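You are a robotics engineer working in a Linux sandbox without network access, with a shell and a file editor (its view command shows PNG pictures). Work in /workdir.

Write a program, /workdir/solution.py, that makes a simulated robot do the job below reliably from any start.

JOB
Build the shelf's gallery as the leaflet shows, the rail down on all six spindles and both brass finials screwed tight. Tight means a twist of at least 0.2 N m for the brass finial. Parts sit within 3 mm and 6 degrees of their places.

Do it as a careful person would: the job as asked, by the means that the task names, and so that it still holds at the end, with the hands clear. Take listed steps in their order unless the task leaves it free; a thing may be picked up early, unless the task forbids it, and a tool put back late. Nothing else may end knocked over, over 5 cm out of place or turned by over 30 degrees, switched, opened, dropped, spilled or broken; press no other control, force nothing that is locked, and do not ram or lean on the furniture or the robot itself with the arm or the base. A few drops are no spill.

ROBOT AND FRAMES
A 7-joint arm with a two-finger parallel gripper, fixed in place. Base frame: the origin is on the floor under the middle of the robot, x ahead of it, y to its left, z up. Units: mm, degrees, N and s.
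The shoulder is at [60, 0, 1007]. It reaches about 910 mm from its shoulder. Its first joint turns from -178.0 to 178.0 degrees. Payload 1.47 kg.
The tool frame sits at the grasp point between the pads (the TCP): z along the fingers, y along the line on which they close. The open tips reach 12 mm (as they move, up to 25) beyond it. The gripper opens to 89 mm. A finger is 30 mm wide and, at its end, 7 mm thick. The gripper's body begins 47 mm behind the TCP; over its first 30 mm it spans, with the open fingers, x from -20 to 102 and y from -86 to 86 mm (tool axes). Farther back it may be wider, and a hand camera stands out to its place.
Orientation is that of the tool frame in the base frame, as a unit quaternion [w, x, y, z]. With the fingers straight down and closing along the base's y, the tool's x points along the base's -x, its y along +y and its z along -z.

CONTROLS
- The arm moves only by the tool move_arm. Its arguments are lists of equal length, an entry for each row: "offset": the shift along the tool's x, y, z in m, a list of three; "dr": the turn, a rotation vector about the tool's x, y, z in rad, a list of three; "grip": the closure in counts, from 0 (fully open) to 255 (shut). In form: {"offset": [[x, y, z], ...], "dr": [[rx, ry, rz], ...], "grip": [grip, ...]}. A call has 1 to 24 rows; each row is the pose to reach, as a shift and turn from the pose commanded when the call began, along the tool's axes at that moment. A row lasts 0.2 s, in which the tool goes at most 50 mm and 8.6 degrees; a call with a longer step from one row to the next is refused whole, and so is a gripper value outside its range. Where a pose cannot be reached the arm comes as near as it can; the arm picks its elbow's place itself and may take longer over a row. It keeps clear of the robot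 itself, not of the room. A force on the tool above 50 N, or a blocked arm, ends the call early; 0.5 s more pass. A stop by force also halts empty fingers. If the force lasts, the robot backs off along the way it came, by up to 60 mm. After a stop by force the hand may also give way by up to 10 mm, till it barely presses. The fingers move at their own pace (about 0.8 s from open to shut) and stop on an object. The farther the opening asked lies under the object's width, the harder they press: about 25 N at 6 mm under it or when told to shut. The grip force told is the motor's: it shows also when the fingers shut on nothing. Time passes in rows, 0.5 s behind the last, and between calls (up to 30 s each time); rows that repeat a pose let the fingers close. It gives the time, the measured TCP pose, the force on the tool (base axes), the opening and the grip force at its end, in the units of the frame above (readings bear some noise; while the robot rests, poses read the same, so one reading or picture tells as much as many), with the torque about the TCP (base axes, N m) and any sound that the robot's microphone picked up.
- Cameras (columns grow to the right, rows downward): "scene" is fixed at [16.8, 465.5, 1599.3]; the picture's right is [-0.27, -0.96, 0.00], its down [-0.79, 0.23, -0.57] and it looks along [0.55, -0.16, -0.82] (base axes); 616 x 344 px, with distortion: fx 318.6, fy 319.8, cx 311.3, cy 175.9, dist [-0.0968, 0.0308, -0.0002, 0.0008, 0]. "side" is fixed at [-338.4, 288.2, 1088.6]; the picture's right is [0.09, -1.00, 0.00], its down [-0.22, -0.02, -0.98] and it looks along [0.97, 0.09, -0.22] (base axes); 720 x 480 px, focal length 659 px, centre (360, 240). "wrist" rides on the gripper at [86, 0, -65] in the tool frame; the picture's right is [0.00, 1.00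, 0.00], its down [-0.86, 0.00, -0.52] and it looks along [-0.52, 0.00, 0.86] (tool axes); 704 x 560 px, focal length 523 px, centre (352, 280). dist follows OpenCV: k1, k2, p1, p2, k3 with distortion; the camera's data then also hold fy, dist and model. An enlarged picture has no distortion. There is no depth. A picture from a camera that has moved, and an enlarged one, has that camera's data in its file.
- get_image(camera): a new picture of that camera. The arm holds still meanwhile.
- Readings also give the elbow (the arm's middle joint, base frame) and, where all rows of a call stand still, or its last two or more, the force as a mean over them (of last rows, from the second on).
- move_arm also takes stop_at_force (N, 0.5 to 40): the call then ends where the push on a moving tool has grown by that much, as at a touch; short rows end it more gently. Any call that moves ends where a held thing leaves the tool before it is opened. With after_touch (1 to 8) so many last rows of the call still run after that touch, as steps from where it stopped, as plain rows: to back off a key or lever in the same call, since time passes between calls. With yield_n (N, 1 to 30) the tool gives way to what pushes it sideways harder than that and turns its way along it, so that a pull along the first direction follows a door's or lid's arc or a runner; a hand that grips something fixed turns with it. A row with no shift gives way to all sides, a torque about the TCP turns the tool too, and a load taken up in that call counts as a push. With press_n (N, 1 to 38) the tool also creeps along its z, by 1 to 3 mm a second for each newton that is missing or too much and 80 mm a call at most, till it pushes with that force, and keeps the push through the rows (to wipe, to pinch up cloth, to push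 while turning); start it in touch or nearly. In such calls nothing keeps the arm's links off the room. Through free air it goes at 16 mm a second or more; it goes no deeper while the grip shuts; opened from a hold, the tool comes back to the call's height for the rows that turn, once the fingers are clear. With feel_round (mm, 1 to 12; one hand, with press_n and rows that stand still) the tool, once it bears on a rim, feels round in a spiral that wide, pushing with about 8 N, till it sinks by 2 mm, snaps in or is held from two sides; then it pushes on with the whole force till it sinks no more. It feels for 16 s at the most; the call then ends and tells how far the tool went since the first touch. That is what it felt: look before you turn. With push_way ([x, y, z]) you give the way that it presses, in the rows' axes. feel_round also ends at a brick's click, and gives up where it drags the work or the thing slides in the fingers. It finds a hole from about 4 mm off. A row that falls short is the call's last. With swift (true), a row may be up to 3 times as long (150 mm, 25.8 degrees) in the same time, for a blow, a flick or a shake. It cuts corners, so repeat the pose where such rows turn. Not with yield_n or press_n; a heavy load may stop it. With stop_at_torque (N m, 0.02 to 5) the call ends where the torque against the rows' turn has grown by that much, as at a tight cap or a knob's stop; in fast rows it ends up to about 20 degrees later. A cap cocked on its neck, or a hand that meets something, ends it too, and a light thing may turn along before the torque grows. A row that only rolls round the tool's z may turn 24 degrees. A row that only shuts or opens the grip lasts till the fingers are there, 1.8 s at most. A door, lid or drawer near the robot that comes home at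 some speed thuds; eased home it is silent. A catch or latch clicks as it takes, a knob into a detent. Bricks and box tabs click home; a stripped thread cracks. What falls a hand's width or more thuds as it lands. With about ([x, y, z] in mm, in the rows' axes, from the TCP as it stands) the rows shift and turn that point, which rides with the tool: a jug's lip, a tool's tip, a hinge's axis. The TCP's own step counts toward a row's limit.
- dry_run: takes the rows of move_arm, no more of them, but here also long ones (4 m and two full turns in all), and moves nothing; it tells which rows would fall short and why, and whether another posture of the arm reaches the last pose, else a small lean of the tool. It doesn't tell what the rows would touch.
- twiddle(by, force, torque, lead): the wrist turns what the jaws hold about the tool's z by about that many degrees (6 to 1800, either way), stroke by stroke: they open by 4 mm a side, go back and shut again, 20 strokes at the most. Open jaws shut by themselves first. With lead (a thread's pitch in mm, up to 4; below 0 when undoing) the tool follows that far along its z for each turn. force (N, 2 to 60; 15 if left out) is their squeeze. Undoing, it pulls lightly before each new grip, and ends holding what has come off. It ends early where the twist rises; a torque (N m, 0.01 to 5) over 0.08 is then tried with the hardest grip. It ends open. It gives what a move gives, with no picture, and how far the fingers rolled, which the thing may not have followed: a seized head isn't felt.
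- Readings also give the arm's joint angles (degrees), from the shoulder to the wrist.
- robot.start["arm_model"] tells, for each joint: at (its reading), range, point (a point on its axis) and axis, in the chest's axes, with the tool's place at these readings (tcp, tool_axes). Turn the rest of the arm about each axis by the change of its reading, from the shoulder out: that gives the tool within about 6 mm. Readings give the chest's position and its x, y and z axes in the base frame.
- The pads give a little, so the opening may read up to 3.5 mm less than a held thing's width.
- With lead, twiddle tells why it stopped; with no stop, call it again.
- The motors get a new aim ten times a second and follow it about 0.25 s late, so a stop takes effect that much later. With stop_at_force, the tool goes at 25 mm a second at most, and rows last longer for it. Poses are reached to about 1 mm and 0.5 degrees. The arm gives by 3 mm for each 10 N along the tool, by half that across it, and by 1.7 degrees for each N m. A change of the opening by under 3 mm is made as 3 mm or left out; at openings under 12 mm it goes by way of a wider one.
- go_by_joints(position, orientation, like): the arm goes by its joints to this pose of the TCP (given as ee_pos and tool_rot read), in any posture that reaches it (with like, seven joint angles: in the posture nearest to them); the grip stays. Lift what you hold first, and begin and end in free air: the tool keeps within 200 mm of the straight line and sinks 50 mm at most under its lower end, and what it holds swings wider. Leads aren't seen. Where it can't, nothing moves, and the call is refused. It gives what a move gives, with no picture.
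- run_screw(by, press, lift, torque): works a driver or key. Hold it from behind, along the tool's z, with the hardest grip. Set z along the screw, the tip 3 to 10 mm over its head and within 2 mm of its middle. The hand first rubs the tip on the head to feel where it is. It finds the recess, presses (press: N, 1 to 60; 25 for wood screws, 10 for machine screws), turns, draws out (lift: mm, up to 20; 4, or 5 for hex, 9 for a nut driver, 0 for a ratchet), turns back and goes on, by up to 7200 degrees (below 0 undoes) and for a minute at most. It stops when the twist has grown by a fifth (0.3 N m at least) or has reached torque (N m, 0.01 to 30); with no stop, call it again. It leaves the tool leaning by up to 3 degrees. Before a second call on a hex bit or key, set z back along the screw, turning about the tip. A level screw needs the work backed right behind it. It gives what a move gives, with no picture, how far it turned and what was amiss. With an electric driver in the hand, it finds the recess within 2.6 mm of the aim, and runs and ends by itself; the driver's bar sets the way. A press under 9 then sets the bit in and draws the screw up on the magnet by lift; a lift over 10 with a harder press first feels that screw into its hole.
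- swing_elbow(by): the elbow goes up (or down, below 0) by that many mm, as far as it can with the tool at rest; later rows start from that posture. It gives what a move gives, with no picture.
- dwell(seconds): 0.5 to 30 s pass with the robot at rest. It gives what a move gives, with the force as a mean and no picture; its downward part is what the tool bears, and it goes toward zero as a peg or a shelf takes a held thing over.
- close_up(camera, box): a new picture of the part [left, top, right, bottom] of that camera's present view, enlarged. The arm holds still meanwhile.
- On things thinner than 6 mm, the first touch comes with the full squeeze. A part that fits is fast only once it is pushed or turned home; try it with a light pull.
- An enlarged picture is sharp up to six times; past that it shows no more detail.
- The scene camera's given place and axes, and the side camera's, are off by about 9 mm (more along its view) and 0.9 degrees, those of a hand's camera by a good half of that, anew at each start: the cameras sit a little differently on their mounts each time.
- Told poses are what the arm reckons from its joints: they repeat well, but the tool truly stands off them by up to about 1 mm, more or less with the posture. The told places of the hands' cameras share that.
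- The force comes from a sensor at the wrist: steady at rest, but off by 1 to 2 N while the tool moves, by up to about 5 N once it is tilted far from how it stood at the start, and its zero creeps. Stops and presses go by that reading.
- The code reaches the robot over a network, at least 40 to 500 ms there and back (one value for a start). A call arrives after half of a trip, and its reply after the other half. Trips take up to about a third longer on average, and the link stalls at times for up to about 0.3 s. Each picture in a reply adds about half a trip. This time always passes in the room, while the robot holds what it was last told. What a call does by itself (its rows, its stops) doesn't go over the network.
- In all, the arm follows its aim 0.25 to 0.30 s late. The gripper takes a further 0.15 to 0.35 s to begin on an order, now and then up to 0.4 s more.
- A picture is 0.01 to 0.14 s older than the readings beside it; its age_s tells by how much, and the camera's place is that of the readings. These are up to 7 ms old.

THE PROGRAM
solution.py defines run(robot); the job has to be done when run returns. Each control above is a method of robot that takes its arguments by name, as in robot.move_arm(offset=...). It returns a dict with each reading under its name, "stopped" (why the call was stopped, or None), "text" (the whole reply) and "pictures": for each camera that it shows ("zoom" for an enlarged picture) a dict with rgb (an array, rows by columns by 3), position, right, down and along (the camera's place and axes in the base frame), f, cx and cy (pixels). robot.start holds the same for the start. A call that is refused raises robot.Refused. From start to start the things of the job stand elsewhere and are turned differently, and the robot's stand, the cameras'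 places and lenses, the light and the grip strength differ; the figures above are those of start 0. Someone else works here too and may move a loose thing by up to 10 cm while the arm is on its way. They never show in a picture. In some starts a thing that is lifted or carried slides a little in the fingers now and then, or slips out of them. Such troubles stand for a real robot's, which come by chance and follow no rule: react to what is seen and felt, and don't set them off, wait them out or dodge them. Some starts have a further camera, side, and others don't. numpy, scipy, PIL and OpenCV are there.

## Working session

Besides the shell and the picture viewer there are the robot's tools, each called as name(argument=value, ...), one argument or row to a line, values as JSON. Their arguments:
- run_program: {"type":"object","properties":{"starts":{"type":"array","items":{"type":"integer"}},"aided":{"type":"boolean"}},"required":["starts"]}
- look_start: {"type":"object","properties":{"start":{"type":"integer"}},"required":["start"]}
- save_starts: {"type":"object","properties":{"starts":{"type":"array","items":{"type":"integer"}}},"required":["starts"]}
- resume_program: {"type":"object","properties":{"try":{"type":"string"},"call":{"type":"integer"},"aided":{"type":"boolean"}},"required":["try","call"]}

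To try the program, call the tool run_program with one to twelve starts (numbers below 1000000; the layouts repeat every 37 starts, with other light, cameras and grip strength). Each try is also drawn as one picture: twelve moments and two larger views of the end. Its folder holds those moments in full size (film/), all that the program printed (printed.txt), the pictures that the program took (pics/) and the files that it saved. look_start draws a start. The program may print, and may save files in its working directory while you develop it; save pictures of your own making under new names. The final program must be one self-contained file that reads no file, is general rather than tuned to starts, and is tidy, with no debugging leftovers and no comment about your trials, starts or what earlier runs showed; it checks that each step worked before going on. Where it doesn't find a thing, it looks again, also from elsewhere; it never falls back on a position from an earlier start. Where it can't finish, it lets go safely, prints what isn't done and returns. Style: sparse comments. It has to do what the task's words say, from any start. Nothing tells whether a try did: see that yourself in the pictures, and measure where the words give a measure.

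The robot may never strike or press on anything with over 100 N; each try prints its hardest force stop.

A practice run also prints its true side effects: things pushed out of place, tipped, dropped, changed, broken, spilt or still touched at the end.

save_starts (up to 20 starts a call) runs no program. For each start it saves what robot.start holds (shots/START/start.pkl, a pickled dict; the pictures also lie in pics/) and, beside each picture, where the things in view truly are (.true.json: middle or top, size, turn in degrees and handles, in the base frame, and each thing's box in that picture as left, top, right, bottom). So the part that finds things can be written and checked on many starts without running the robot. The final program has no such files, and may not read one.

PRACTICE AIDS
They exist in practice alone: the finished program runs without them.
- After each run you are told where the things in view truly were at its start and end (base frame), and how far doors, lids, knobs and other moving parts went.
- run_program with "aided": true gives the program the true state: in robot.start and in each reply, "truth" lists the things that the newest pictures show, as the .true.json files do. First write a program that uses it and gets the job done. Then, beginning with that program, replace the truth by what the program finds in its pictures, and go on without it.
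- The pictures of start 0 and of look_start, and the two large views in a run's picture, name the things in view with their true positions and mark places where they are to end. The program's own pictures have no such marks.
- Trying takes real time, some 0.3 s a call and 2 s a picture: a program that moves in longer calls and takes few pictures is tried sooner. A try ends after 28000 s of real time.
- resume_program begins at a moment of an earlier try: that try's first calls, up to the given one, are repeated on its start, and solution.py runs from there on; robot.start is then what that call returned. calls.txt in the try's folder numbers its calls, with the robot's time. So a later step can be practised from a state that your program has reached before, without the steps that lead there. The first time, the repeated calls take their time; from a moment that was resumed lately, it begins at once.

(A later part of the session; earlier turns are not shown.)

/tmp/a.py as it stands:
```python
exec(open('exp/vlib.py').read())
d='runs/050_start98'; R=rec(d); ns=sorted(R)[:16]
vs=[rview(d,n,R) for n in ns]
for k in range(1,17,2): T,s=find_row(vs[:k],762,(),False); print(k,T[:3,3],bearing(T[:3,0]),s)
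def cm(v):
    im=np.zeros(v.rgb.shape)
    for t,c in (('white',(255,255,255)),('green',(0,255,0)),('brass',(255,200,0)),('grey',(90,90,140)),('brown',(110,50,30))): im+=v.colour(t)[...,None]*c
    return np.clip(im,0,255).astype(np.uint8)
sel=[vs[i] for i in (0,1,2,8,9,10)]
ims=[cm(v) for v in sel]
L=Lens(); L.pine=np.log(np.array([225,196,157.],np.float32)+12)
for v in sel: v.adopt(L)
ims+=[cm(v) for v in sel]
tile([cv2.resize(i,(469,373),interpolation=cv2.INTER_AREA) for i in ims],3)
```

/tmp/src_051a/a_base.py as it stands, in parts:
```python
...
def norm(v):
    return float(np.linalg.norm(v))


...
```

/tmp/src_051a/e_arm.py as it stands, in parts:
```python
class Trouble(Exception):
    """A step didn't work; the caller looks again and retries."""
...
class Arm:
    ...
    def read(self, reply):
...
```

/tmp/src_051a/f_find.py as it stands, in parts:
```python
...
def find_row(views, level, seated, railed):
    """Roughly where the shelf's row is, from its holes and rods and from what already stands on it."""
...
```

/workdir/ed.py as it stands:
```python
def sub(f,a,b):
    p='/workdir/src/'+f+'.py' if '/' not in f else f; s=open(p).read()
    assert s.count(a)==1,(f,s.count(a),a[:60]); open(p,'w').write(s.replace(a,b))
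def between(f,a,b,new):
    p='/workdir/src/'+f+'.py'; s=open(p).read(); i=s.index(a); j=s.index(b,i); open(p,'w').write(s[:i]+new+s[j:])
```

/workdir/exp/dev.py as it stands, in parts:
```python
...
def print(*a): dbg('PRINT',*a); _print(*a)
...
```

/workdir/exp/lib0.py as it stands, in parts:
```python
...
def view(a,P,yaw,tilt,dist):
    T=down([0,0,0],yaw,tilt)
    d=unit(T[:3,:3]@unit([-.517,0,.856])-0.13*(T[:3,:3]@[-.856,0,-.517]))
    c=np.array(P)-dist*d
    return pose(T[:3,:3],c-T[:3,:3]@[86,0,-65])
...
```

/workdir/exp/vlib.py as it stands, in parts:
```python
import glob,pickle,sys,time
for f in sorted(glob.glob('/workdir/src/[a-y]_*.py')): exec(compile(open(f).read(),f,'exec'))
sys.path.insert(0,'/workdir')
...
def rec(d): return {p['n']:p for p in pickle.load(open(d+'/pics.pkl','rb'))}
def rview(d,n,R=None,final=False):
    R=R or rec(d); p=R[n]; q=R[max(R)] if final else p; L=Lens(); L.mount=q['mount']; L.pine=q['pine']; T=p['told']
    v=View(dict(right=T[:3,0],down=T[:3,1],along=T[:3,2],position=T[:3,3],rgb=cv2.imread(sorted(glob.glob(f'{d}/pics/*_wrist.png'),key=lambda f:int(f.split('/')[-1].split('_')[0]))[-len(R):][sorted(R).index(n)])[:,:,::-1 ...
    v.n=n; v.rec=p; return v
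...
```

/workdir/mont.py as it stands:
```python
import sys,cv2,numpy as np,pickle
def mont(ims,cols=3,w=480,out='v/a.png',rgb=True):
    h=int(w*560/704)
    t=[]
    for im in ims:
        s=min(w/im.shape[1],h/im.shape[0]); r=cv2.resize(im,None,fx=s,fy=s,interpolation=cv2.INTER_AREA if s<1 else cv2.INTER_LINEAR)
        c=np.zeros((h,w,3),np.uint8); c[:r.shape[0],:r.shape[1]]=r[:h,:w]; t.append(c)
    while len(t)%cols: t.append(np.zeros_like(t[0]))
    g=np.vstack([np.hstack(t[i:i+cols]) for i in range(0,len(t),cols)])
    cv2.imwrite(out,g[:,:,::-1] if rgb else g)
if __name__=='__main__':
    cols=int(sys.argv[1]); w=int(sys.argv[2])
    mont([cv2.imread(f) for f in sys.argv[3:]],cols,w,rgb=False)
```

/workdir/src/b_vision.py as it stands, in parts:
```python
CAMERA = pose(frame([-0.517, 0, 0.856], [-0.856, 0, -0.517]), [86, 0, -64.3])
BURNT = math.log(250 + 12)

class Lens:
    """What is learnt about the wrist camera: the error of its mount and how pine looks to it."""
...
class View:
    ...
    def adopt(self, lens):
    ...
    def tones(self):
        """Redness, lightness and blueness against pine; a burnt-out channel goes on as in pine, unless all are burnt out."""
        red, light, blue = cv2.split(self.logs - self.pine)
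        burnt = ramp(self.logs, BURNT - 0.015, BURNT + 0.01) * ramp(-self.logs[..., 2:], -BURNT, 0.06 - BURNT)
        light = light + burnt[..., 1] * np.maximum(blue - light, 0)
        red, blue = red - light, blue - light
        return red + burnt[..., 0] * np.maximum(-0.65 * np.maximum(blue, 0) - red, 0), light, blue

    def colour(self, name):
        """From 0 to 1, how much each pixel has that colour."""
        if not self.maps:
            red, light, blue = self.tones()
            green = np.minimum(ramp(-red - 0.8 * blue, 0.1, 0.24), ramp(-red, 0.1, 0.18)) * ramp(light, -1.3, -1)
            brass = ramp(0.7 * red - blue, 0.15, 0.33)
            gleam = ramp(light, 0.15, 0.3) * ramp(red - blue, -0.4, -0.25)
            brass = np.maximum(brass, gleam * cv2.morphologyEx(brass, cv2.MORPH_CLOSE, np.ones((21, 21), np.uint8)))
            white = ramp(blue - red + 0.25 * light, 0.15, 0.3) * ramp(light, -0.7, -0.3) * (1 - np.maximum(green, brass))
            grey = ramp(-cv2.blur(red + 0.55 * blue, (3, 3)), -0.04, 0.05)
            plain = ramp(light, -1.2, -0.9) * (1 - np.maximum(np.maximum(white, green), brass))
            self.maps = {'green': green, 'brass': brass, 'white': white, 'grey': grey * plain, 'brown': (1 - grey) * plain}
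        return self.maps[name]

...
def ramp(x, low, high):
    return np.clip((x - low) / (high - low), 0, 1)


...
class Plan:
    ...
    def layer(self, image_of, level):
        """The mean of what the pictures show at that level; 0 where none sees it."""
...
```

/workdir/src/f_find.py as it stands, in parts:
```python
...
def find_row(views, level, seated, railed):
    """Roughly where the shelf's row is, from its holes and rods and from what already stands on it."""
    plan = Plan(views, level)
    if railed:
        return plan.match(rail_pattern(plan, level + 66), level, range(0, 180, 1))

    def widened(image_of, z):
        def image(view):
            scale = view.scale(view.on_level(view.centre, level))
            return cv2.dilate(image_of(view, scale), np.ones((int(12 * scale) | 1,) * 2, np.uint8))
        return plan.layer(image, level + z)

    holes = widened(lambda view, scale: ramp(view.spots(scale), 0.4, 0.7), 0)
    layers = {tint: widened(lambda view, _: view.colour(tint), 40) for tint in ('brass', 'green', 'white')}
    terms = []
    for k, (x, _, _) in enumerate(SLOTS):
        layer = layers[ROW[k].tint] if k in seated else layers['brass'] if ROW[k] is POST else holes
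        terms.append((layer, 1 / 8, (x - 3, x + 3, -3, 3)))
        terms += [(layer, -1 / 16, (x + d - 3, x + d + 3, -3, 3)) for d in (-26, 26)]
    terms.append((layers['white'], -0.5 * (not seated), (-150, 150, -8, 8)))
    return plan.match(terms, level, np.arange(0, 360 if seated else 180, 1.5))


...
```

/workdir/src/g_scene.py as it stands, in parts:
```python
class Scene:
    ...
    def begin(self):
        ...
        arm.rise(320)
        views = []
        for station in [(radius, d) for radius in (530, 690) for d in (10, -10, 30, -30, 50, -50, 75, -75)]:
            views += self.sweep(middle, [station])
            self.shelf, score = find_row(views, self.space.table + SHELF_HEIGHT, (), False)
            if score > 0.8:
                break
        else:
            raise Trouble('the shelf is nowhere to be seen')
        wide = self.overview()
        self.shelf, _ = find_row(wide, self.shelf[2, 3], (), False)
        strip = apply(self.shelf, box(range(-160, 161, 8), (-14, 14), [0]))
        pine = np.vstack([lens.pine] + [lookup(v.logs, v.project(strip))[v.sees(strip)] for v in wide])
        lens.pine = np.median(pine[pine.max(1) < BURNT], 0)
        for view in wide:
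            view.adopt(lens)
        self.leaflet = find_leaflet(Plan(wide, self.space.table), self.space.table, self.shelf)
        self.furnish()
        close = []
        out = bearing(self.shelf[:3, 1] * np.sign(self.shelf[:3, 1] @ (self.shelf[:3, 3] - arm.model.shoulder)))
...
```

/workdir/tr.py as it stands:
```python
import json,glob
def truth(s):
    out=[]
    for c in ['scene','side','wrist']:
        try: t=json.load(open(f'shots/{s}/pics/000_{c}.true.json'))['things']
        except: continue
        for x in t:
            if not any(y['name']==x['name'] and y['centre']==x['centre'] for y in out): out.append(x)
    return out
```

View /workdir/v/a.png

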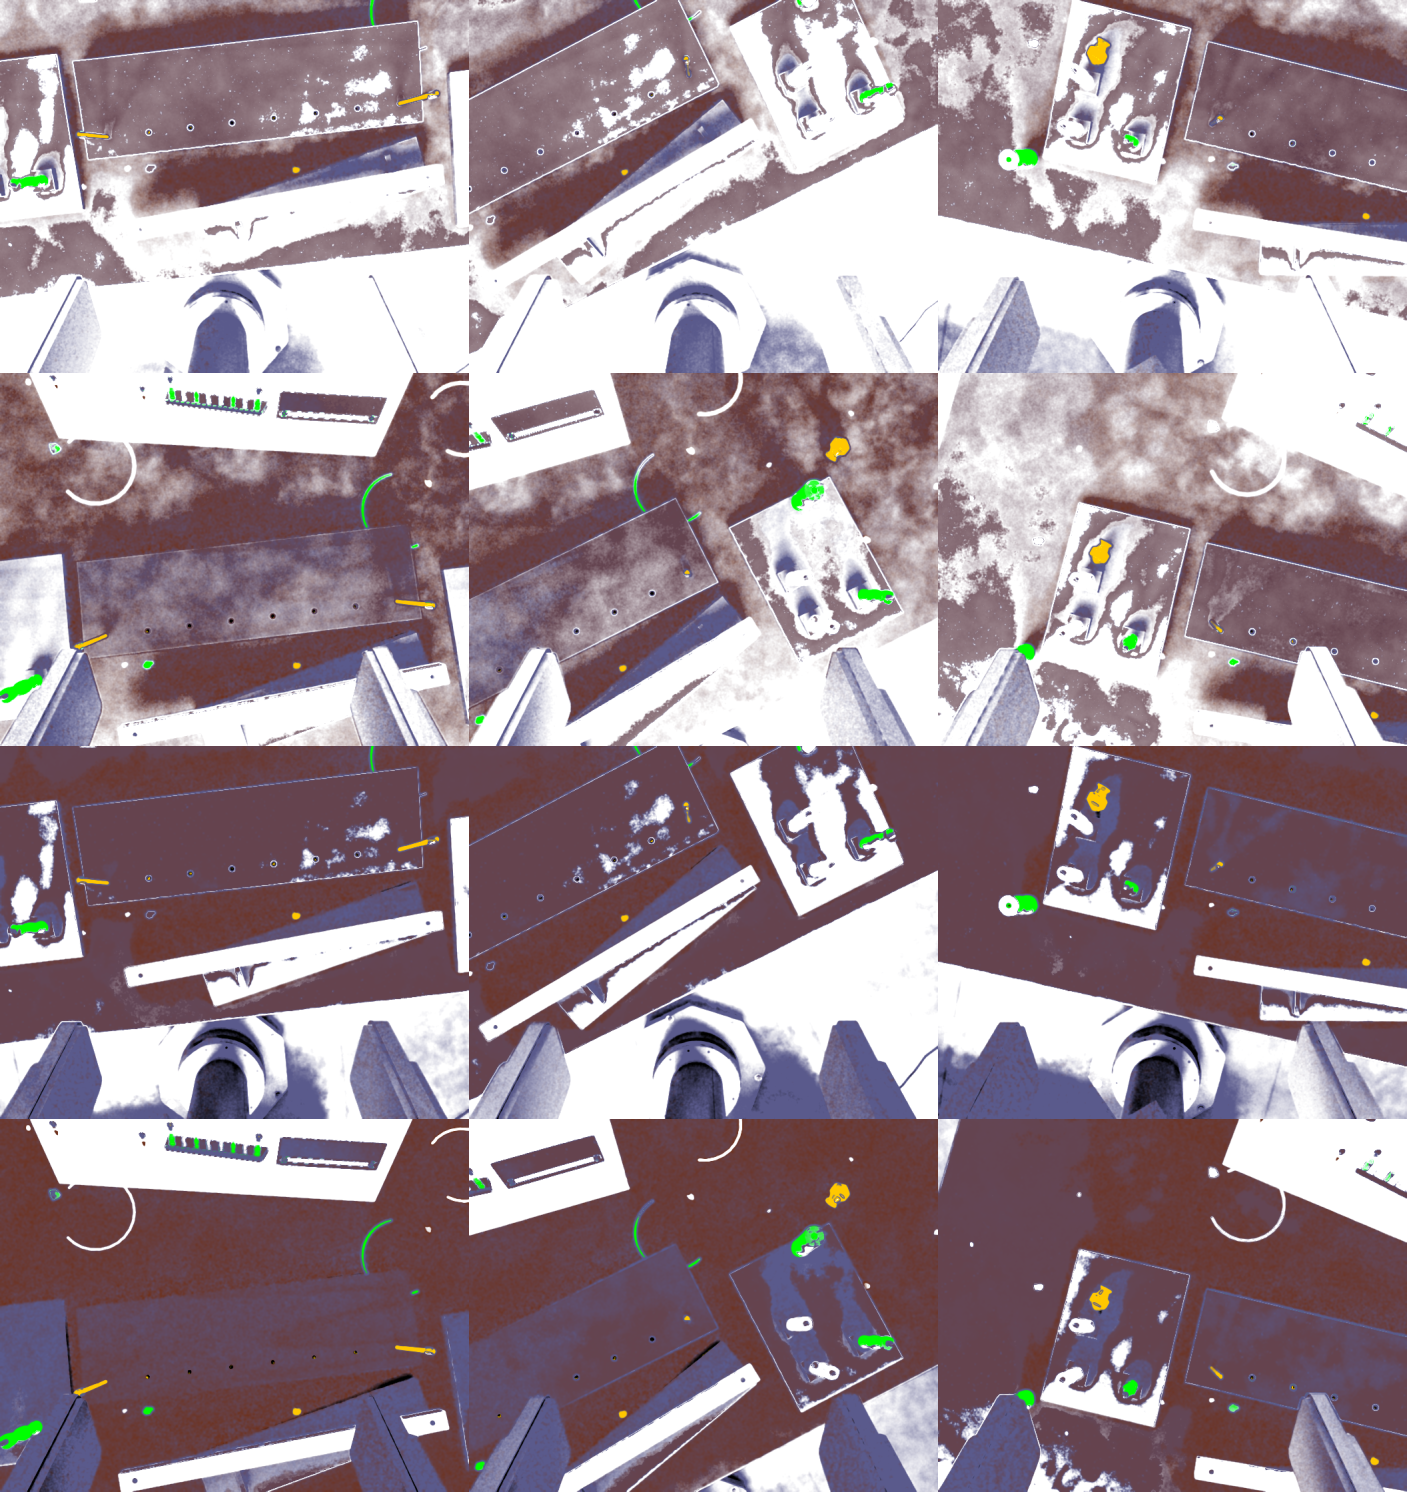

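```bash
cd /workdir && PYTHONPATH=. python3 - <<'E'
from ed import *
sub('b_vision','''        burnt = ramp(self.logs, BURNT - 0.015, BURNT + 0.01) * ramp(-self.logs[..., 2:], -BURNT, 0.06 - BURNT)
''','''        pale = np.maximum(ramp(self.logs[..., 2], BURNT - 0.005, BURNT + 0.025), ramp(blue - light, 0.18, 0.24))
        burnt = ramp(self.logs, BURNT - 0.02, BURNT + 0.01) * (1 - pale[..., None])
''')
sub('b_vision','''BURNT = math.log(250 + 12)''','''BURNT = math.log(246 + 12)''')
sub('b_vision','''ramp(blue - red + 0.25 * light, 0.15, 0.3)''','''ramp(blue - red + 0.25 * np.minimum(light, 0.4), 0.15, 0.3)''')
sub('f_find','''    terms.append((layers['white'], -0.5 * (not seated), (-150, 150, -8, 8)))
''','''    if not seated:
        terms.append((plan.layer(lambda view: view.colour('white'), level), -0.5, (-150, 150, -6, 6)))
''')
sub('g_scene','''                break
        else:
            raise Trouble('the shelf is nowhere to be seen')
''','''                break
        if score < 0.5:
            raise Trouble('the shelf is nowhere to be seen')
''')
E
python3 /tmp/a.py; ls -d runs/*start29 runs/*start36 runs/*start66 runs/*start73 runs/*start12
```

```text
1 [536.08 346.47 762.  ] 136.4999999998635 0.8681167960166931
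3 [537.5  348.67 762.  ] 134.999999999865 0.8789048790931702
5 [536.25 347.19 762.  ] 136.4999999998635 0.8902606964111328
7 [537.38 348.56 762.  ] 134.999999999865 0.8883348703384399
9 [537.45 346.22 762.  ] 134.999999999865 0.8844391107559204
11 [536.64 346.81 762.  ] 134.999999999865 0.8818725347518921
13 [538.16 347.47 762.  ] 134.999999999865 0.8715622425079346
15 [537.19 347.47 762.  ] 134.999999999865 0.8750292062759399
runs/009_start12
runs/009_start29
runs/010_start36
runs/021_start12
runs/021_start29
runs/021_start36
runs/022_start29
runs/022_start36
runs/023_start12
runs/023_start29
runs/023_start36
runs/025_start12
runs/025_start29
runs/035_start36
runs/035_start66
runs/036_start36
runs/037_start36
runs/038_start36
runs/039_start36
runs/041_start29
runs/041_start36
runs/041_start73
runs/042_start29
runs/042_start36
runs/042_start66
runs/042_start73
runs/046_start29
runs/047_start73
```

View /workdir/v/a.png

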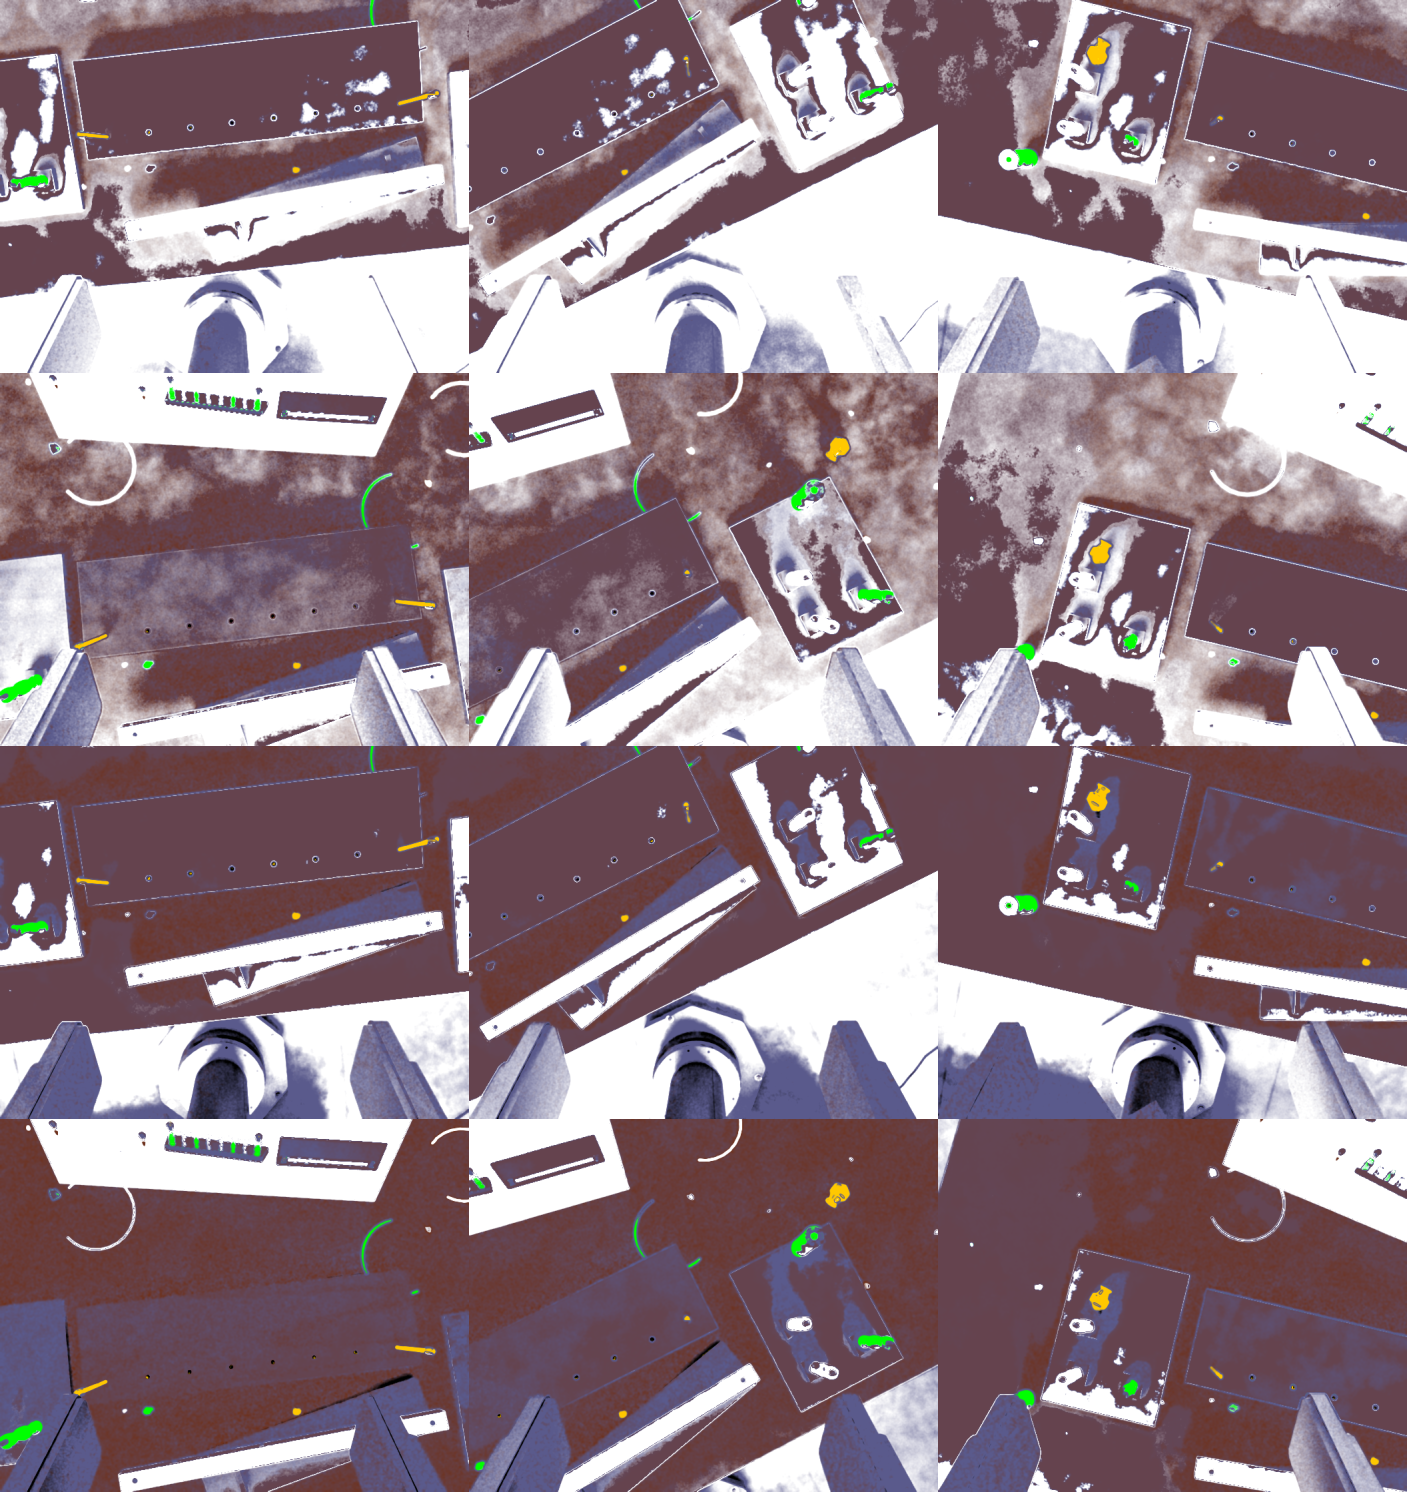

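```bash
cd /workdir && cat > /tmp/b.py <<'E'
exec(open('exp/vlib.py').read())
for d in ['runs/046_start29','runs/047_start73','runs/042_start36','runs/042_start66','runs/046_start78','runs/045_start60','runs/050_start99','runs/047_start87','runs/046_start62']:
    R=rec(d); ns=sorted(R); k=[i for i,n in enumerate(ns) if R[n]['top'] is not None][0]
    sh=R[ns[k]]['shelf']; out=[]
    vs=[rview(d,n,R) for n in ns[:k-5]]
    for v in vs: v.adopt(Lens())
    for j in list(range(1,k-13)):
        T,s=find_row(vs[:j],762,(),False); out.append('%.2f/%.0f'%(s,norm(T[:3,3]-sh[:3,3])))
    for v in vs[-9:]:
        T,s=find_row([v],762,(),False); out.append('(%.2f/%.0f)'%(s,norm(T[:3,3]-sh[:3,3])))
    print(d[5:],*out,flush=True)
E
(python3 /tmp/b.py; python3 exp/stock.py all '046_*') > /tmp/o1 2>&1 & python3 exp/stock.py all '050_*' '047_*' > /tmp/o2 2>&1; wait; cat /tmp/o1 /tmp/o2
```

```text
Still running in the background as job /tmp/bash_jobs.1000/397a0360fc06 (pid 17099).
```

```bash
cat /tmp/o1 /tmp/o2 | cut -c1-230
```

```text
046_start29 0.96/8 (0.50/15) (0.81/5) (0.87/7) (0.46/4) (0.23/351) (0.50/11) (0.75/9) (0.38/161) (0.37/722)
047_start73 0.93/9 (0.43/277) (0.88/7) (0.87/3) (0.38/10) (0.40/347) (0.44/209) (0.75/3) (0.48/273) (0.41/739)
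042_start36 0.75/5 0.90/6 (0.45/302) (0.88/5) (0.88/2) (0.39/293) (0.41/374) (0.43/206) (0.75/6) (0.41/276) (0.48/764)
042_start66 0.97/3 (0.50/5) (0.81/4) (0.85/1) (0.49/5) (0.24/309) (0.37/9) (0.75/3) (0.49/5) (0.37/312)
046_start78 0.90/6 (0.39/156) (0.87/7) (0.88/8) (0.43/269) (0.24/469) (0.37/7) (0.87/2) (0.42/200) (0.41/718)
045_start60 0.91/4 (0.38/177) (0.88/1) (0.87/1) (0.38/317) (0.32/381) (0.38/9) (0.75/3) (0.45/197) (0.48/363)
050_start99 0.61/11 0.90/9 (0.48/156) (0.83/6) (0.81/5) (0.50/5) (0.32/311) (0.38/155) (0.75/3) (0.49/154) (0.46/652)
047_start87 0.87/7 (0.37/12) (0.87/7) (0.82/7) (0.48/16) (0.25/199) (0.37/9) (0.75/8) (0.46/205) (0.34/712)
046_start62 0.86/7 (0.60/9) (0.84/9) (0.83/1) (0.59/4) (0.31/334) (0.44/208) (0.75/6) (0.50/160) (0.40/350)
046_start29 top [1200.  599.] EXTRA white spindle [ 777. -219.  784.]
046_start59 top [1197.  585.] 
046_start62 top [1197.  664.] MISS white gallery spindle [506.  10. 787.]
046_start70 top [1197.  635.] EXTRA white spindle [ 789. -258.  783.]
046_start72 top [1193.  622.] 
046_start74 top [1197.  512.] 
046_start75 top [1195.  539.] 
046_start76 top [1193.  590.] 
046_start77 top [1195.  665.] EXTRA white spindle [ 771. -283.  786.]
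046_start78 top [1199.  597.] 
046_start79 top [1191.  605.] 
046_start80 top [1197.  622.] 
050_start70 top [1199.  636.] EXTRA white spindle [ 793. -263.  784.]
050_start83 top [1199.  691.] 
050_start90 top [1193.  635.] 
050_start91 top [1199.  529.] EXTRA white spindle [ 798. -123.  786.]
050_start92 top [1200.  541.] 
050_start93 top [1193.  569.] 
050_start94 top [1197.  578.] 
050_start95 top [1201.  599.] 
050_start96 top [1200.  586.] 
050_start97 top [1197.  567.] 
runs/050_start98 no survey
050_start99 top [1199.  658.] 
047_start67 top [1197.  645.] 
047_start70 top [1197.  633.] EXTRA white spindle [ 792. -261.  785.]
047_start73 top [1202.  571.] 
047_start76 top [1195.  594.] 
047_start81 top [1197.  640.] MISS white gallery spindle [538.   2. 787.]
047_start82 top [1197.  564.] EXTRA white spindle [ 796. -122.  786.]
047_start83 top [1199.  688.] EXTRA white spindle [105. 742. 789.]
047_start84 top [1196.  612.] 
047_start85 top [1195.  585.] 
047_start87 top [1196.  557.] 
047_start88 top [1199.  601.] 
047_start89 top [1199.  631.] 
```

```bash
cd /workdir && mkdir -p /tmp/old/exp && sed 's#/workdir/src/#/tmp/src_051a/#' exp/vlib.py > /tmp/old/vlib.py && sed "s#exp/vlib.py#/tmp/old/vlib.py#" exp/stock.py > /tmp/old/stock.py && (python3 /tmp/old/stock.py all 046_start62 046_start29 046_start77 050_start91 > /tmp/o1 2>&1 & python3 /tmp/old/stock.py all 047_start81 047_start83 047_start82 050_start70 > /tmp/o2 2>&1; wait; cat /tmp/o1 /tmp/o2)
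```

```text
046_start62 top [1197.  664.] MISS white gallery spindle [506.  10. 787.]
046_start29 top [1200.  599.] EXTRA white spindle [ 777. -219.  784.]
046_start77 top [1195.  665.] EXTRA white spindle [ 771. -283.  786.]
050_start91 top [1199.  529.] EXTRA white spindle [ 798. -123.  786.]
047_start81 top [1197.  640.] MISS white gallery spindle [538.   2. 787.]
047_start83 top [1199.  688.] EXTRA white spindle [105. 742. 789.]
047_start82 top [1197.  564.] EXTRA white spindle [ 797. -123.  785.]
050_start70 top [1199.  636.] EXTRA white spindle [ 793. -263.  784.]
```

```bash
cd /workdir && cat src/i_job.py
```

```text
class Hand:
    """Takes, carries and sets down things; a kind of None stands for the rail."""

    def __init__(self, planner):
        self.planner, self.scene, self.arm, self.space = planner, planner.scene, planner.arm, planner.space
        self.kind = self.hold = None
        self.width = self.girth = Arm.FULL

    def carrying(self, kind, hold):
        self.kind, self.hold = kind, hold
        self.arm.load = None if hold is None else apply(hold, kind.points if kind else box_edges(RAIL, 15))

    def hover(self, grasp):
        self.arm.open_to(grasp.opening)
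        self.arm.travel(shifted(grasp.tool, HOVER * way_up(grasp.tool)))
        return self.arm.look()

    def reach_down(self, tool):
        arm, up = self.arm, way_up(tool)
        arm.go(shifted(tool, ((arm.aim[:3, 3] - tool[:3, 3]) @ up) * up))
        if arm.touch(tool):
            if (arm.aim[:3, 3] - tool[:3, 3]) @ up > 2.5:
                raise Trouble('the fingers met something')
            arm.go(shifted(arm.aim, up))

    def close_on(self, tool, grasp, kind):
        """Comes down to a thing, shuts the fingers, checks that it is between them and lifts it."""
        arm = self.arm
        self.width, self.girth = grasp.width, min(grasp.width, 2 * kind.radius if kind else 24)
        self.planner.failed.append(tool)
        self.reach_down(tool)
        arm.open_to(grasp.shut)
        if not self.girth - 6 < arm.opening < self.width + 2:
            arm.open_to(max(grasp.opening, arm.opening + 7))
            raise Trouble('the fingers did not close on it')
        self.carrying(kind, inv(arm.pose) @ tool @ grasp.hold)
        start = arm.aim
        arm.follow([shifted(start, d * UP) for d in (3, 6, 9, 13, 19, 26) + (() if kind else (38, HOVER))])
        arm.open_to(0)
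        self.check_hold()
        self.planner.failed.pop()

    def take(self, part, grasp):
        view = self.hover(grasp)
        shift = np.zeros(3)
        points = apply(part.pose, part.kind.points[::3])
        if np.mean(view.sees(points) & ~self.space.hidden(view.eye, points, [part])) > 0.5:
            seen, share = fit_part([view], part, (2.5, 1.2, 0.6), (1, 1, 1, 2, 2), self.space)
            shift = seen.centre - part.centre
            if share < 0.4 or norm(shift) > 3.5:
                raise Trouble('the %s has moved' % part.kind.name)
        self.close_on(shifted(grasp.tool, shift), grasp, part.kind)
        self.scene.parts.remove(part)
        self.scene.furnish()

    def take_rail(self, grasp):
        scene = self.scene
        seen, share = fit(lambda x: nudged(scene.rail, x), (0.01, 1, 0.3, 0.3, 0.1, 0.3), [self.hover(grasp)],
                          lambda view, T: visible(view, T, rail_contour(view, T), self.space, ['rail']), (2.5, 1.2, 0.6))
        if share < 0.4 or gap(seen, scene.rail)[0] > 3.5:
            raise Trouble('the rail has moved')
        self.close_on(seen @ inv(scene.rail) @ grasp.tool, grasp, None)
        scene.rail = None
        scene.furnish()

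    def holds(self):
        return self.hold is not None and self.arm.opening > self.girth - 8

    def check_hold(self):
        if not self.holds():
            raise Trouble('it slipped out of the fingers')

    def let_go(self, rise=HOVER):
        arm = self.arm
        arm.open_to(max(self.width, arm.opening - 7) + 7)
        self.carrying(None, None)
        arm.line(shifted(arm.aim, rise * way_up(arm.aim)), 15)

    def measure_hold(self, view):
        """Finds how the thing sits in the fingers; returns whether it has slid."""
        self.check_hold()
        hold, share = fit_held(view, self.kind, self.hold) if self.kind else fit_held_rail(view, self.hold)
        if share < 0.4:
            raise Trouble('it does not show in the fingers')
        slide, twist = gap(self.hold, hold)
        self.carrying(self.kind, hold)
        return slide > 4 or twist > 6

    def carry(self, targets, rise):
        """Brings what is held over the best of the targets, and returns that one."""
        _, target = self.planner.setting(self.hold, targets, self.width, (), rise, self.kind is not None)
        if target is None:
            raise Trouble('no way to set it down')
        hover = shifted(target @ inv(self.hold), rise * UP)
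        if self.kind is None and self.space.load_clearance(apply(hover, self.arm.load)) < 14:
            hover = shifted(hover, max(0, self.scene.shelf[2, 3] + ROD.head + 15 - target[2, 3] - rise) * UP)
        self.planner.failed.append(hover)
        self.arm.travel(hover)
        self.check_hold()
        self.planner.failed.pop()
        return target

    def line_up(self, place, rise):
        """Holds the thing over its place on the shelf, and returns the tool's pose that puts it there."""
        arm, scene = self.arm, self.scene
        for _ in range(4):
            targets = [(0, place)] if self.kind else self.planner.either_end([(0, place)], arm.aim @ self.hold)
            target = self.carry(targets, rise)
            view, before = arm.look(), scene.shelf
            astray = self.measure_hold(view)
            if not scene.track_shelf([view]):
                hover = arm.aim
                if not scene.track_shelf(scene.close_views(place[None, :3, 3], 260, list(self.space.solids))):
                    raise Trouble('the shelf is not where it was')
                arm.travel(hover)
            place, target = (scene.shelf @ inv(before) @ T for T in (place, target))
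            if not astray:
                return target @ inv(self.hold)
        raise Trouble('it keeps sliding in the fingers')

    def height_over(self, tool):
        return self.arm.pose[2, 3] - tool[2, 3]

    def move_to_height(self, tool, height, force, gently=9):
        """Goes straight up or down to that height over a pose; returns whether it met something."""
        met = self.arm.touch(shifted(self.arm.aim, (tool[2, 3] + height - self.arm.aim[2, 3]) * UP), force, gently)
        self.check_hold()
        return met

    def land(self, targets, measure=True):
        """Lowers what is held onto the best of the targets, till it touches."""
        arm = self.arm
        target = self.carry(targets, 30)
        if measure and self.measure_hold(arm.look()):
            target = self.carry(targets, 30)
        tool = target @ inv(self.hold)
        arm.go(shifted(tool, 28 * UP))
        self.move_to_height(tool, -8, 2.5, 13)
        return self.height_over(tool)

    def set_down(self, targets, measure=True):
        self.land(targets, measure)
        part = Part(self.kind, self.arm.pose @ self.hold)
        self.let_go()
        self.scene.parts.append(part)
        self.scene.furnish()
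        return part

    def lay_rail(self, targets):
        """Sets the rail down; if it leans, the upper fingertip tips it over from just under its ridge."""
        arm = self.arm
        self.land(targets)
        if angle(arm.aim[:3, 2], -UP) > 20:
            ridge = apply(arm.aim @ self.hold, RAIL[:4] * [0, 1, 1])[:, 2].max()
            arm.open_to(arm.opening + 3.2)
            self.carrying(None, None)
            tip = apply(arm.aim, box([0], (-arm.opening / 2, arm.opening / 2), [tip_reach(arm.opening)]))[:, 2].max()
            back = way_up(arm.aim)
            arm.line(shifted(arm.aim, max(0, ridge - 2.8 - tip) / back[2] * back), 3)
            arm.line(shifted(arm.aim, 11 * unit(flat(back))), 1.5, stop_at_force=6)
        self.let_go()

    def put_away(self):
        """Sets down whatever is held, just as it is held, and takes the hand clear."""
        arm = self.arm
        if self.holds():
            arm.line(shifted(arm.aim, max(1, self.space.table + 110 - arm.lowest(arm.aim)) * UP), 5, stop_at_force=4)
            if 'force' not in arm.stopped:
                T = arm.aim @ self.hold
                foot = (arm.load @ arm.aim[2, :3]).min() + arm.aim[2, 3] - T[2, 3]
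                try:
                    spots = [(cost, pose(T[:3, :3], P - foot * UP)) for cost, P in self.planner.spots(T[:3, 3])]
                    self.land(spots if self.kind else self.planner.beds(T), False)
                except Trouble:
                    if self.holds():
                        arm.line(shifted(arm.aim, (self.space.table - 5 - arm.lowest(arm.aim)) * UP), 3, stop_at_force=2.5)
        if arm.counts == arm.counts_for(0):
            arm.open_to(max(self.width, arm.opening) + 7)
        self.carrying(None, None)
        if arm.lowest(arm.aim) < self.space.table + 130:
            arm.line(shifted(arm.aim, HOVER * way_up(arm.aim)), 5, stop_at_force=8)


class Job:
    """The steps of the leaflet, each checked, and tried again after a fresh look if it fails."""
    TIGHT, PATIENCE = 0.3, 20

    def __init__(self, robot):
        self.space = Space(740)
        self.arm = Arm(robot, self.space)
        self.scene = Scene(self.arm)
        self.planner = Planner(self.scene)
        self.hand = Hand(self.planner)
        self.rail_ready = False
        self.tight, self.tried = set(), []

    def tries(self, part):
        return sum(norm(part.centre - P) < 20 for P in self.tried)

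    def choose(self, kinds):
        """The loose part to do next; last come those that gave trouble, and those at the table's edge, which may be marks on the floor."""
        parts = [part for part in self.scene.parts if part.kind in kinds]
        if not parts:
            raise Trouble('a %s is missing' % kinds[0].name)
        part = min(parts, key=lambda p: (self.tries(p), p.kind is POST,
                                         norm(p.centre - self.arm.pose[:3, 3]) - 20 * min(within(self.scene.top, p.centre), 50)))
        self.tried.append(part.centre)
        return part

    def nearest(self, slots, part):
        return min(slots, key=lambda k: norm(self.scene.slot(k)[:3, 3] - part.centre))

    def restage(self, part, step):
        """Sets a part down where it is easier to take: on its foot if that can be done, or else lying."""
        kind = part.kind
        spots = self.planner.spots(part.centre, [part], on_shelf=self.scene.railed or kind is not FINIAL)
        cost, grasp, targets = math.inf, None, []
        if not kind.pegged:
            targets = [(cost + abs(tilt) / 2, resting(kind, tilt, P)) for cost, P in spots for tilt in (0, 10, -10)]
            cost, grasp = self.planner.grasp(part, targets, SLIGHT_PITCHES)
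        if cost > 125 + 40 * step:
            lying = [(cost, resting(kind, tilt, P)) for cost, P in spots[:2] for tilt in (76, -76, 104, -104) + (90, -90) * kind.reversible]
            _, other = self.planner.grasp(part, lying, PITCHES, skews=(0, 30, -30, 50, -50, 90))
            if other:
                grasp, targets = other, lying
        if grasp is None:
            raise Trouble('no way to take the %s' % kind.name)
        self.hand.take(part, grasp)
        return self.hand.set_down(targets, grasp.width == 2 * kind.radius)

    def perched(self):
        """A part that lies on the brink of a board, so that a jolt would send it toward the table's edge."""
        for part in self.scene.parts:
            brinks = [(corners.max(0) - np.abs(apply(inv(T), part.centre)))[:2].min() for corners, T in self.scene.boards]
            lying = abs(part.axis[2]) < 0.5 and part.centre[2] > self.space.table + 15
            if lying and any(abs(d) < 9 for d in brinks) and within(self.scene.top, part.centre) < 170 and not self.tries(part):
                return part

    def fetch(self, part, place, rise, pitches, pads=PADS):
        """Takes a part in a grasp that can bring it to its place."""
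        for step in range(5):
            part = self.scene.inspect(part)
            _, grasp = self.planner.grasp(part, [(0, place)], pitches, rise, pads=pads)
            if grasp:
                return self.hand.take(part, grasp)
            part = self.restage(part, step)
        raise Trouble('the %s cannot be taken the right way' % part.kind.name)

    def seat_next(self):
        """Puts a spindle in its hole or a post on its rod."""
        arm, scene, hand = self.arm, self.scene, self.hand
        free = [k for k in range(len(ROW)) if k not in scene.seated]
        part = self.choose([ROW[k] for k in free])
        k = self.nearest([k for k in free if ROW[k] is part.kind], part)
        entry = ROD.head if part.kind is POST else PEGS[-1][0] - part.kind.head
        self.fetch(part, scene.place_of(k), entry + 25, SLIGHT_PITCHES)
        for attempt in range(4):
            tool = hand.line_up(scene.place_of(k), entry + 22)
            arm.go(shifted(tool, (entry + 20) * UP))
            if hand.move_to_height(tool, entry - 5, 3) or attempt:
                arm.press(**({'feel_round': 4} if attempt else {}))
            if hand.height_over(tool) < entry - 4:
                hand.move_to_height(tool, -6, 5)
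            if hand.height_over(tool) < 2:
                break
            hand.move_to_height(tool, entry + 22, 15, 2)
        else:
            raise Trouble('the %s does not go in' % part.kind.name)
        hand.let_go(75)
        scene.seated.add(k)
        scene.furnish()
        if not scene.is_seated([arm.look()], k):
            views = scene.close_views(apply(scene.place_of(k), part.kind.points[::15]), 220, [('seated', k)])
            scene.track_shelf(views)
            if not scene.is_seated(views, k):
                raise Trouble('the %s does not stand in its place' % part.kind.name)

    def handle_rail(self):
        """Gets the rail to lie ready and, once the row stands, puts it on."""
        scene, planner = self.scene, self.planner
        if len(scene.seated) == len(ROW):
            scene.check_gallery()
            if len(scene.seated) < len(ROW) or scene.railed:
                return scene.survey()
        scene.inspect_rail()
        _, grasp = planner.rail_grasp(planner.either_end([(0, scene.rail_place())], scene.rail))
        self.rail_ready = grasp is not None
        if grasp is None:
            beds = planner.beds(scene.rail)
            _, grasp = planner.rail_grasp(beds, rough=True)
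            if grasp is None:
                self.rail_ready = True
                raise Trouble('no way to take the rail')
            self.hand.take_rail(grasp)
            self.hand.lay_rail(beds)
            scene.survey()
        elif len(scene.seated) == len(ROW):
            self.hand.take_rail(grasp)
            self.mount_rail()

    def mount_rail(self):
        """Lowers the rail over the rods, which it hides; each miss tells which end is off and narrows the search."""
        arm, scene, hand = self.arm, self.scene, self.hand
        entry = ROD.head - RAIL_LEVEL
        place, search = hand.line_up(scene.rail_place(), entry + 15) @ hand.hold, RodSearch()
        for _ in range(14):
            tool = slid(place, search.guess()) @ inv(hand.hold)
            arm.go(shifted(tool, (entry + 12) * UP))
            torque = arm.torque
            blocked = hand.move_to_height(tool, entry - 5, 4)
            rail = inv(place) @ arm.pose @ hand.hold
            if not blocked and abs((arm.torque - torque) @ place[:3, 1]) <= 0.12:
                hand.move_to_height(tool, -3, 8, 14)
            if hand.height_over(tool) < 2:
                break
            tipping = (arm.torque - torque) @ place[:3, 1]
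            search.learn(rail, [blocked or tipping > 0.12, blocked or tipping < -0.12])
            hand.move_to_height(tool, entry + 15, 15, 2)
            if hand.measure_hold(arm.look()):
                place = hand.line_up(scene.rail_place(), entry + 15) @ hand.hold
        else:
            raise Trouble('the rail does not go down')
        hand.let_go()
        scene.railed = True
        scene.furnish()
        scene.check_gallery()
        if not scene.railed:
            raise Trouble('the rail is not down')

    def cap_next(self):
        """Sets a finial on a rod so that its thread catches, and screws it down."""
        arm, scene, hand = self.arm, self.scene, self.hand
        part = self.choose([FINIAL])
        k = self.nearest({0, 7} - scene.capped, part)
        entry = ROD.head - RAIL_LEVEL - np.ptp(RAIL[:, 2])
        self.fetch(part, scene.finial_place(k), HOVER, [0], PADS[:2])
        for attempt in range(5):
            tool = hand.line_up(scene.finial_place(k), entry + 22)
            arm.go(shifted(tool, (entry + 20) * UP))
            hand.move_to_height(tool, 2, 3, 12)
            arm.press(**({'feel_round': 3} if attempt % 2 else {}))
            if hand.move_to_height(tool, entry + 22, 2.5, 30) and hand.height_over(tool) < entry:
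                break
        else:
            raise Trouble('the finial does not catch its thread')
        hand.carrying(None, None)
        scene.capped.add(k)
        scene.furnish()
        self.screw(k)

    def resume_screwing(self, k):
        scene, hand, width = self.scene, self.hand, 2 * FINIAL.radius
        views = scene.check_gallery()
        if k in scene.capped:
            hold, place = holding(FINIAL, 0), shifted(scene.finial_place(k), scene.finial_height(views, k) * UP)
            _, target = self.planner.setting(hold, [(0, place)], width + 7, [('finial', k)])
            if target is None:
                raise Trouble('no way to reach the finial')
            hand.hover(Grasp(target @ inv(hold), width + 14, hold, width))
            hand.width = width
            hand.reach_down(target @ inv(hold))
            self.screw(k)

    def screw(self, k):
        arm, scene = self.arm, self.scene
        for _ in range(6):
            arm.twiddle(1080, force=15, torque=self.TIGHT, lead=1)
            if arm.stopped:
                break
        slipped = re.search(r'at about ([\d.]+) N m', arm.stopped)
        twist = float(slipped[1]) if slipped else self.TIGHT * ('torque asked' in arm.stopped)
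        scene.dragged(k, arm.pose[:3, 3])
        self.hand.let_go()
        views = scene.close_views(apply(scene.finial_place(k), FINIAL.points[::15]), 200, [('finial', k), ('rod', k)])
        scene.track_shelf(views)
        height = scene.finial_height(views, k)
        if twist < 0.23 or height is None or height > 1.5:
            raise Trouble('the finial is not tight')
        self.tight.add(k)

    def undone(self):
        scene = self.scene
        return ([ROW[k].name + ' %d is not in its place' % (k + 1) for k in range(len(ROW)) if k not in scene.seated]
                + ['the rail is not down'] * (not scene.railed)
                + ['finial %d is not tight' % (i + 1) for i, k in enumerate((0, 7)) if k not in self.tight & scene.capped])

    def step(self):
        scene = self.scene
        if not scene.railed and (not self.rail_ready or len(scene.seated) == len(ROW)):
            self.handle_rail()
        elif part := self.perched():
            self.tried.append(part.centre)
            self.restage(scene.inspect(part), 0)
        elif not scene.railed:
            self.seat_next()
        elif scene.capped - self.tight:
            self.resume_screwing(min(scene.capped - self.tight))
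        else:
            self.cap_next()

    def run(self):
        scene, troubles, stale = self.scene, 0, False
        for _ in range(80):
            try:
                if stale:
                    self.hand.put_away()
                if scene.top is None:
                    scene.begin()
                elif stale:
                    scene.survey()
                if (stale or not scene.seated) and scene.lacks():
                    scene.survey(wide=True)
                stale = False
                self.tight &= scene.capped
                if not self.undone():
                    break
                self.step()
            except (Trouble, self.arm.robot.Refused) as trouble:
                print('looking again:', trouble)
                troubles, stale = troubles + 1, True
                if troubles > self.PATIENCE:
                    break
        try:
            self.hand.put_away()
            self.arm.rise(250)
        except (Trouble, self.arm.robot.Refused) as trouble:
            print('could not draw back:', trouble)
        print('not done: ' + '; '.join(self.undone()) if self.undone() else 'the gallery is built')


def run(robot):
    Job(robot).run()
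```

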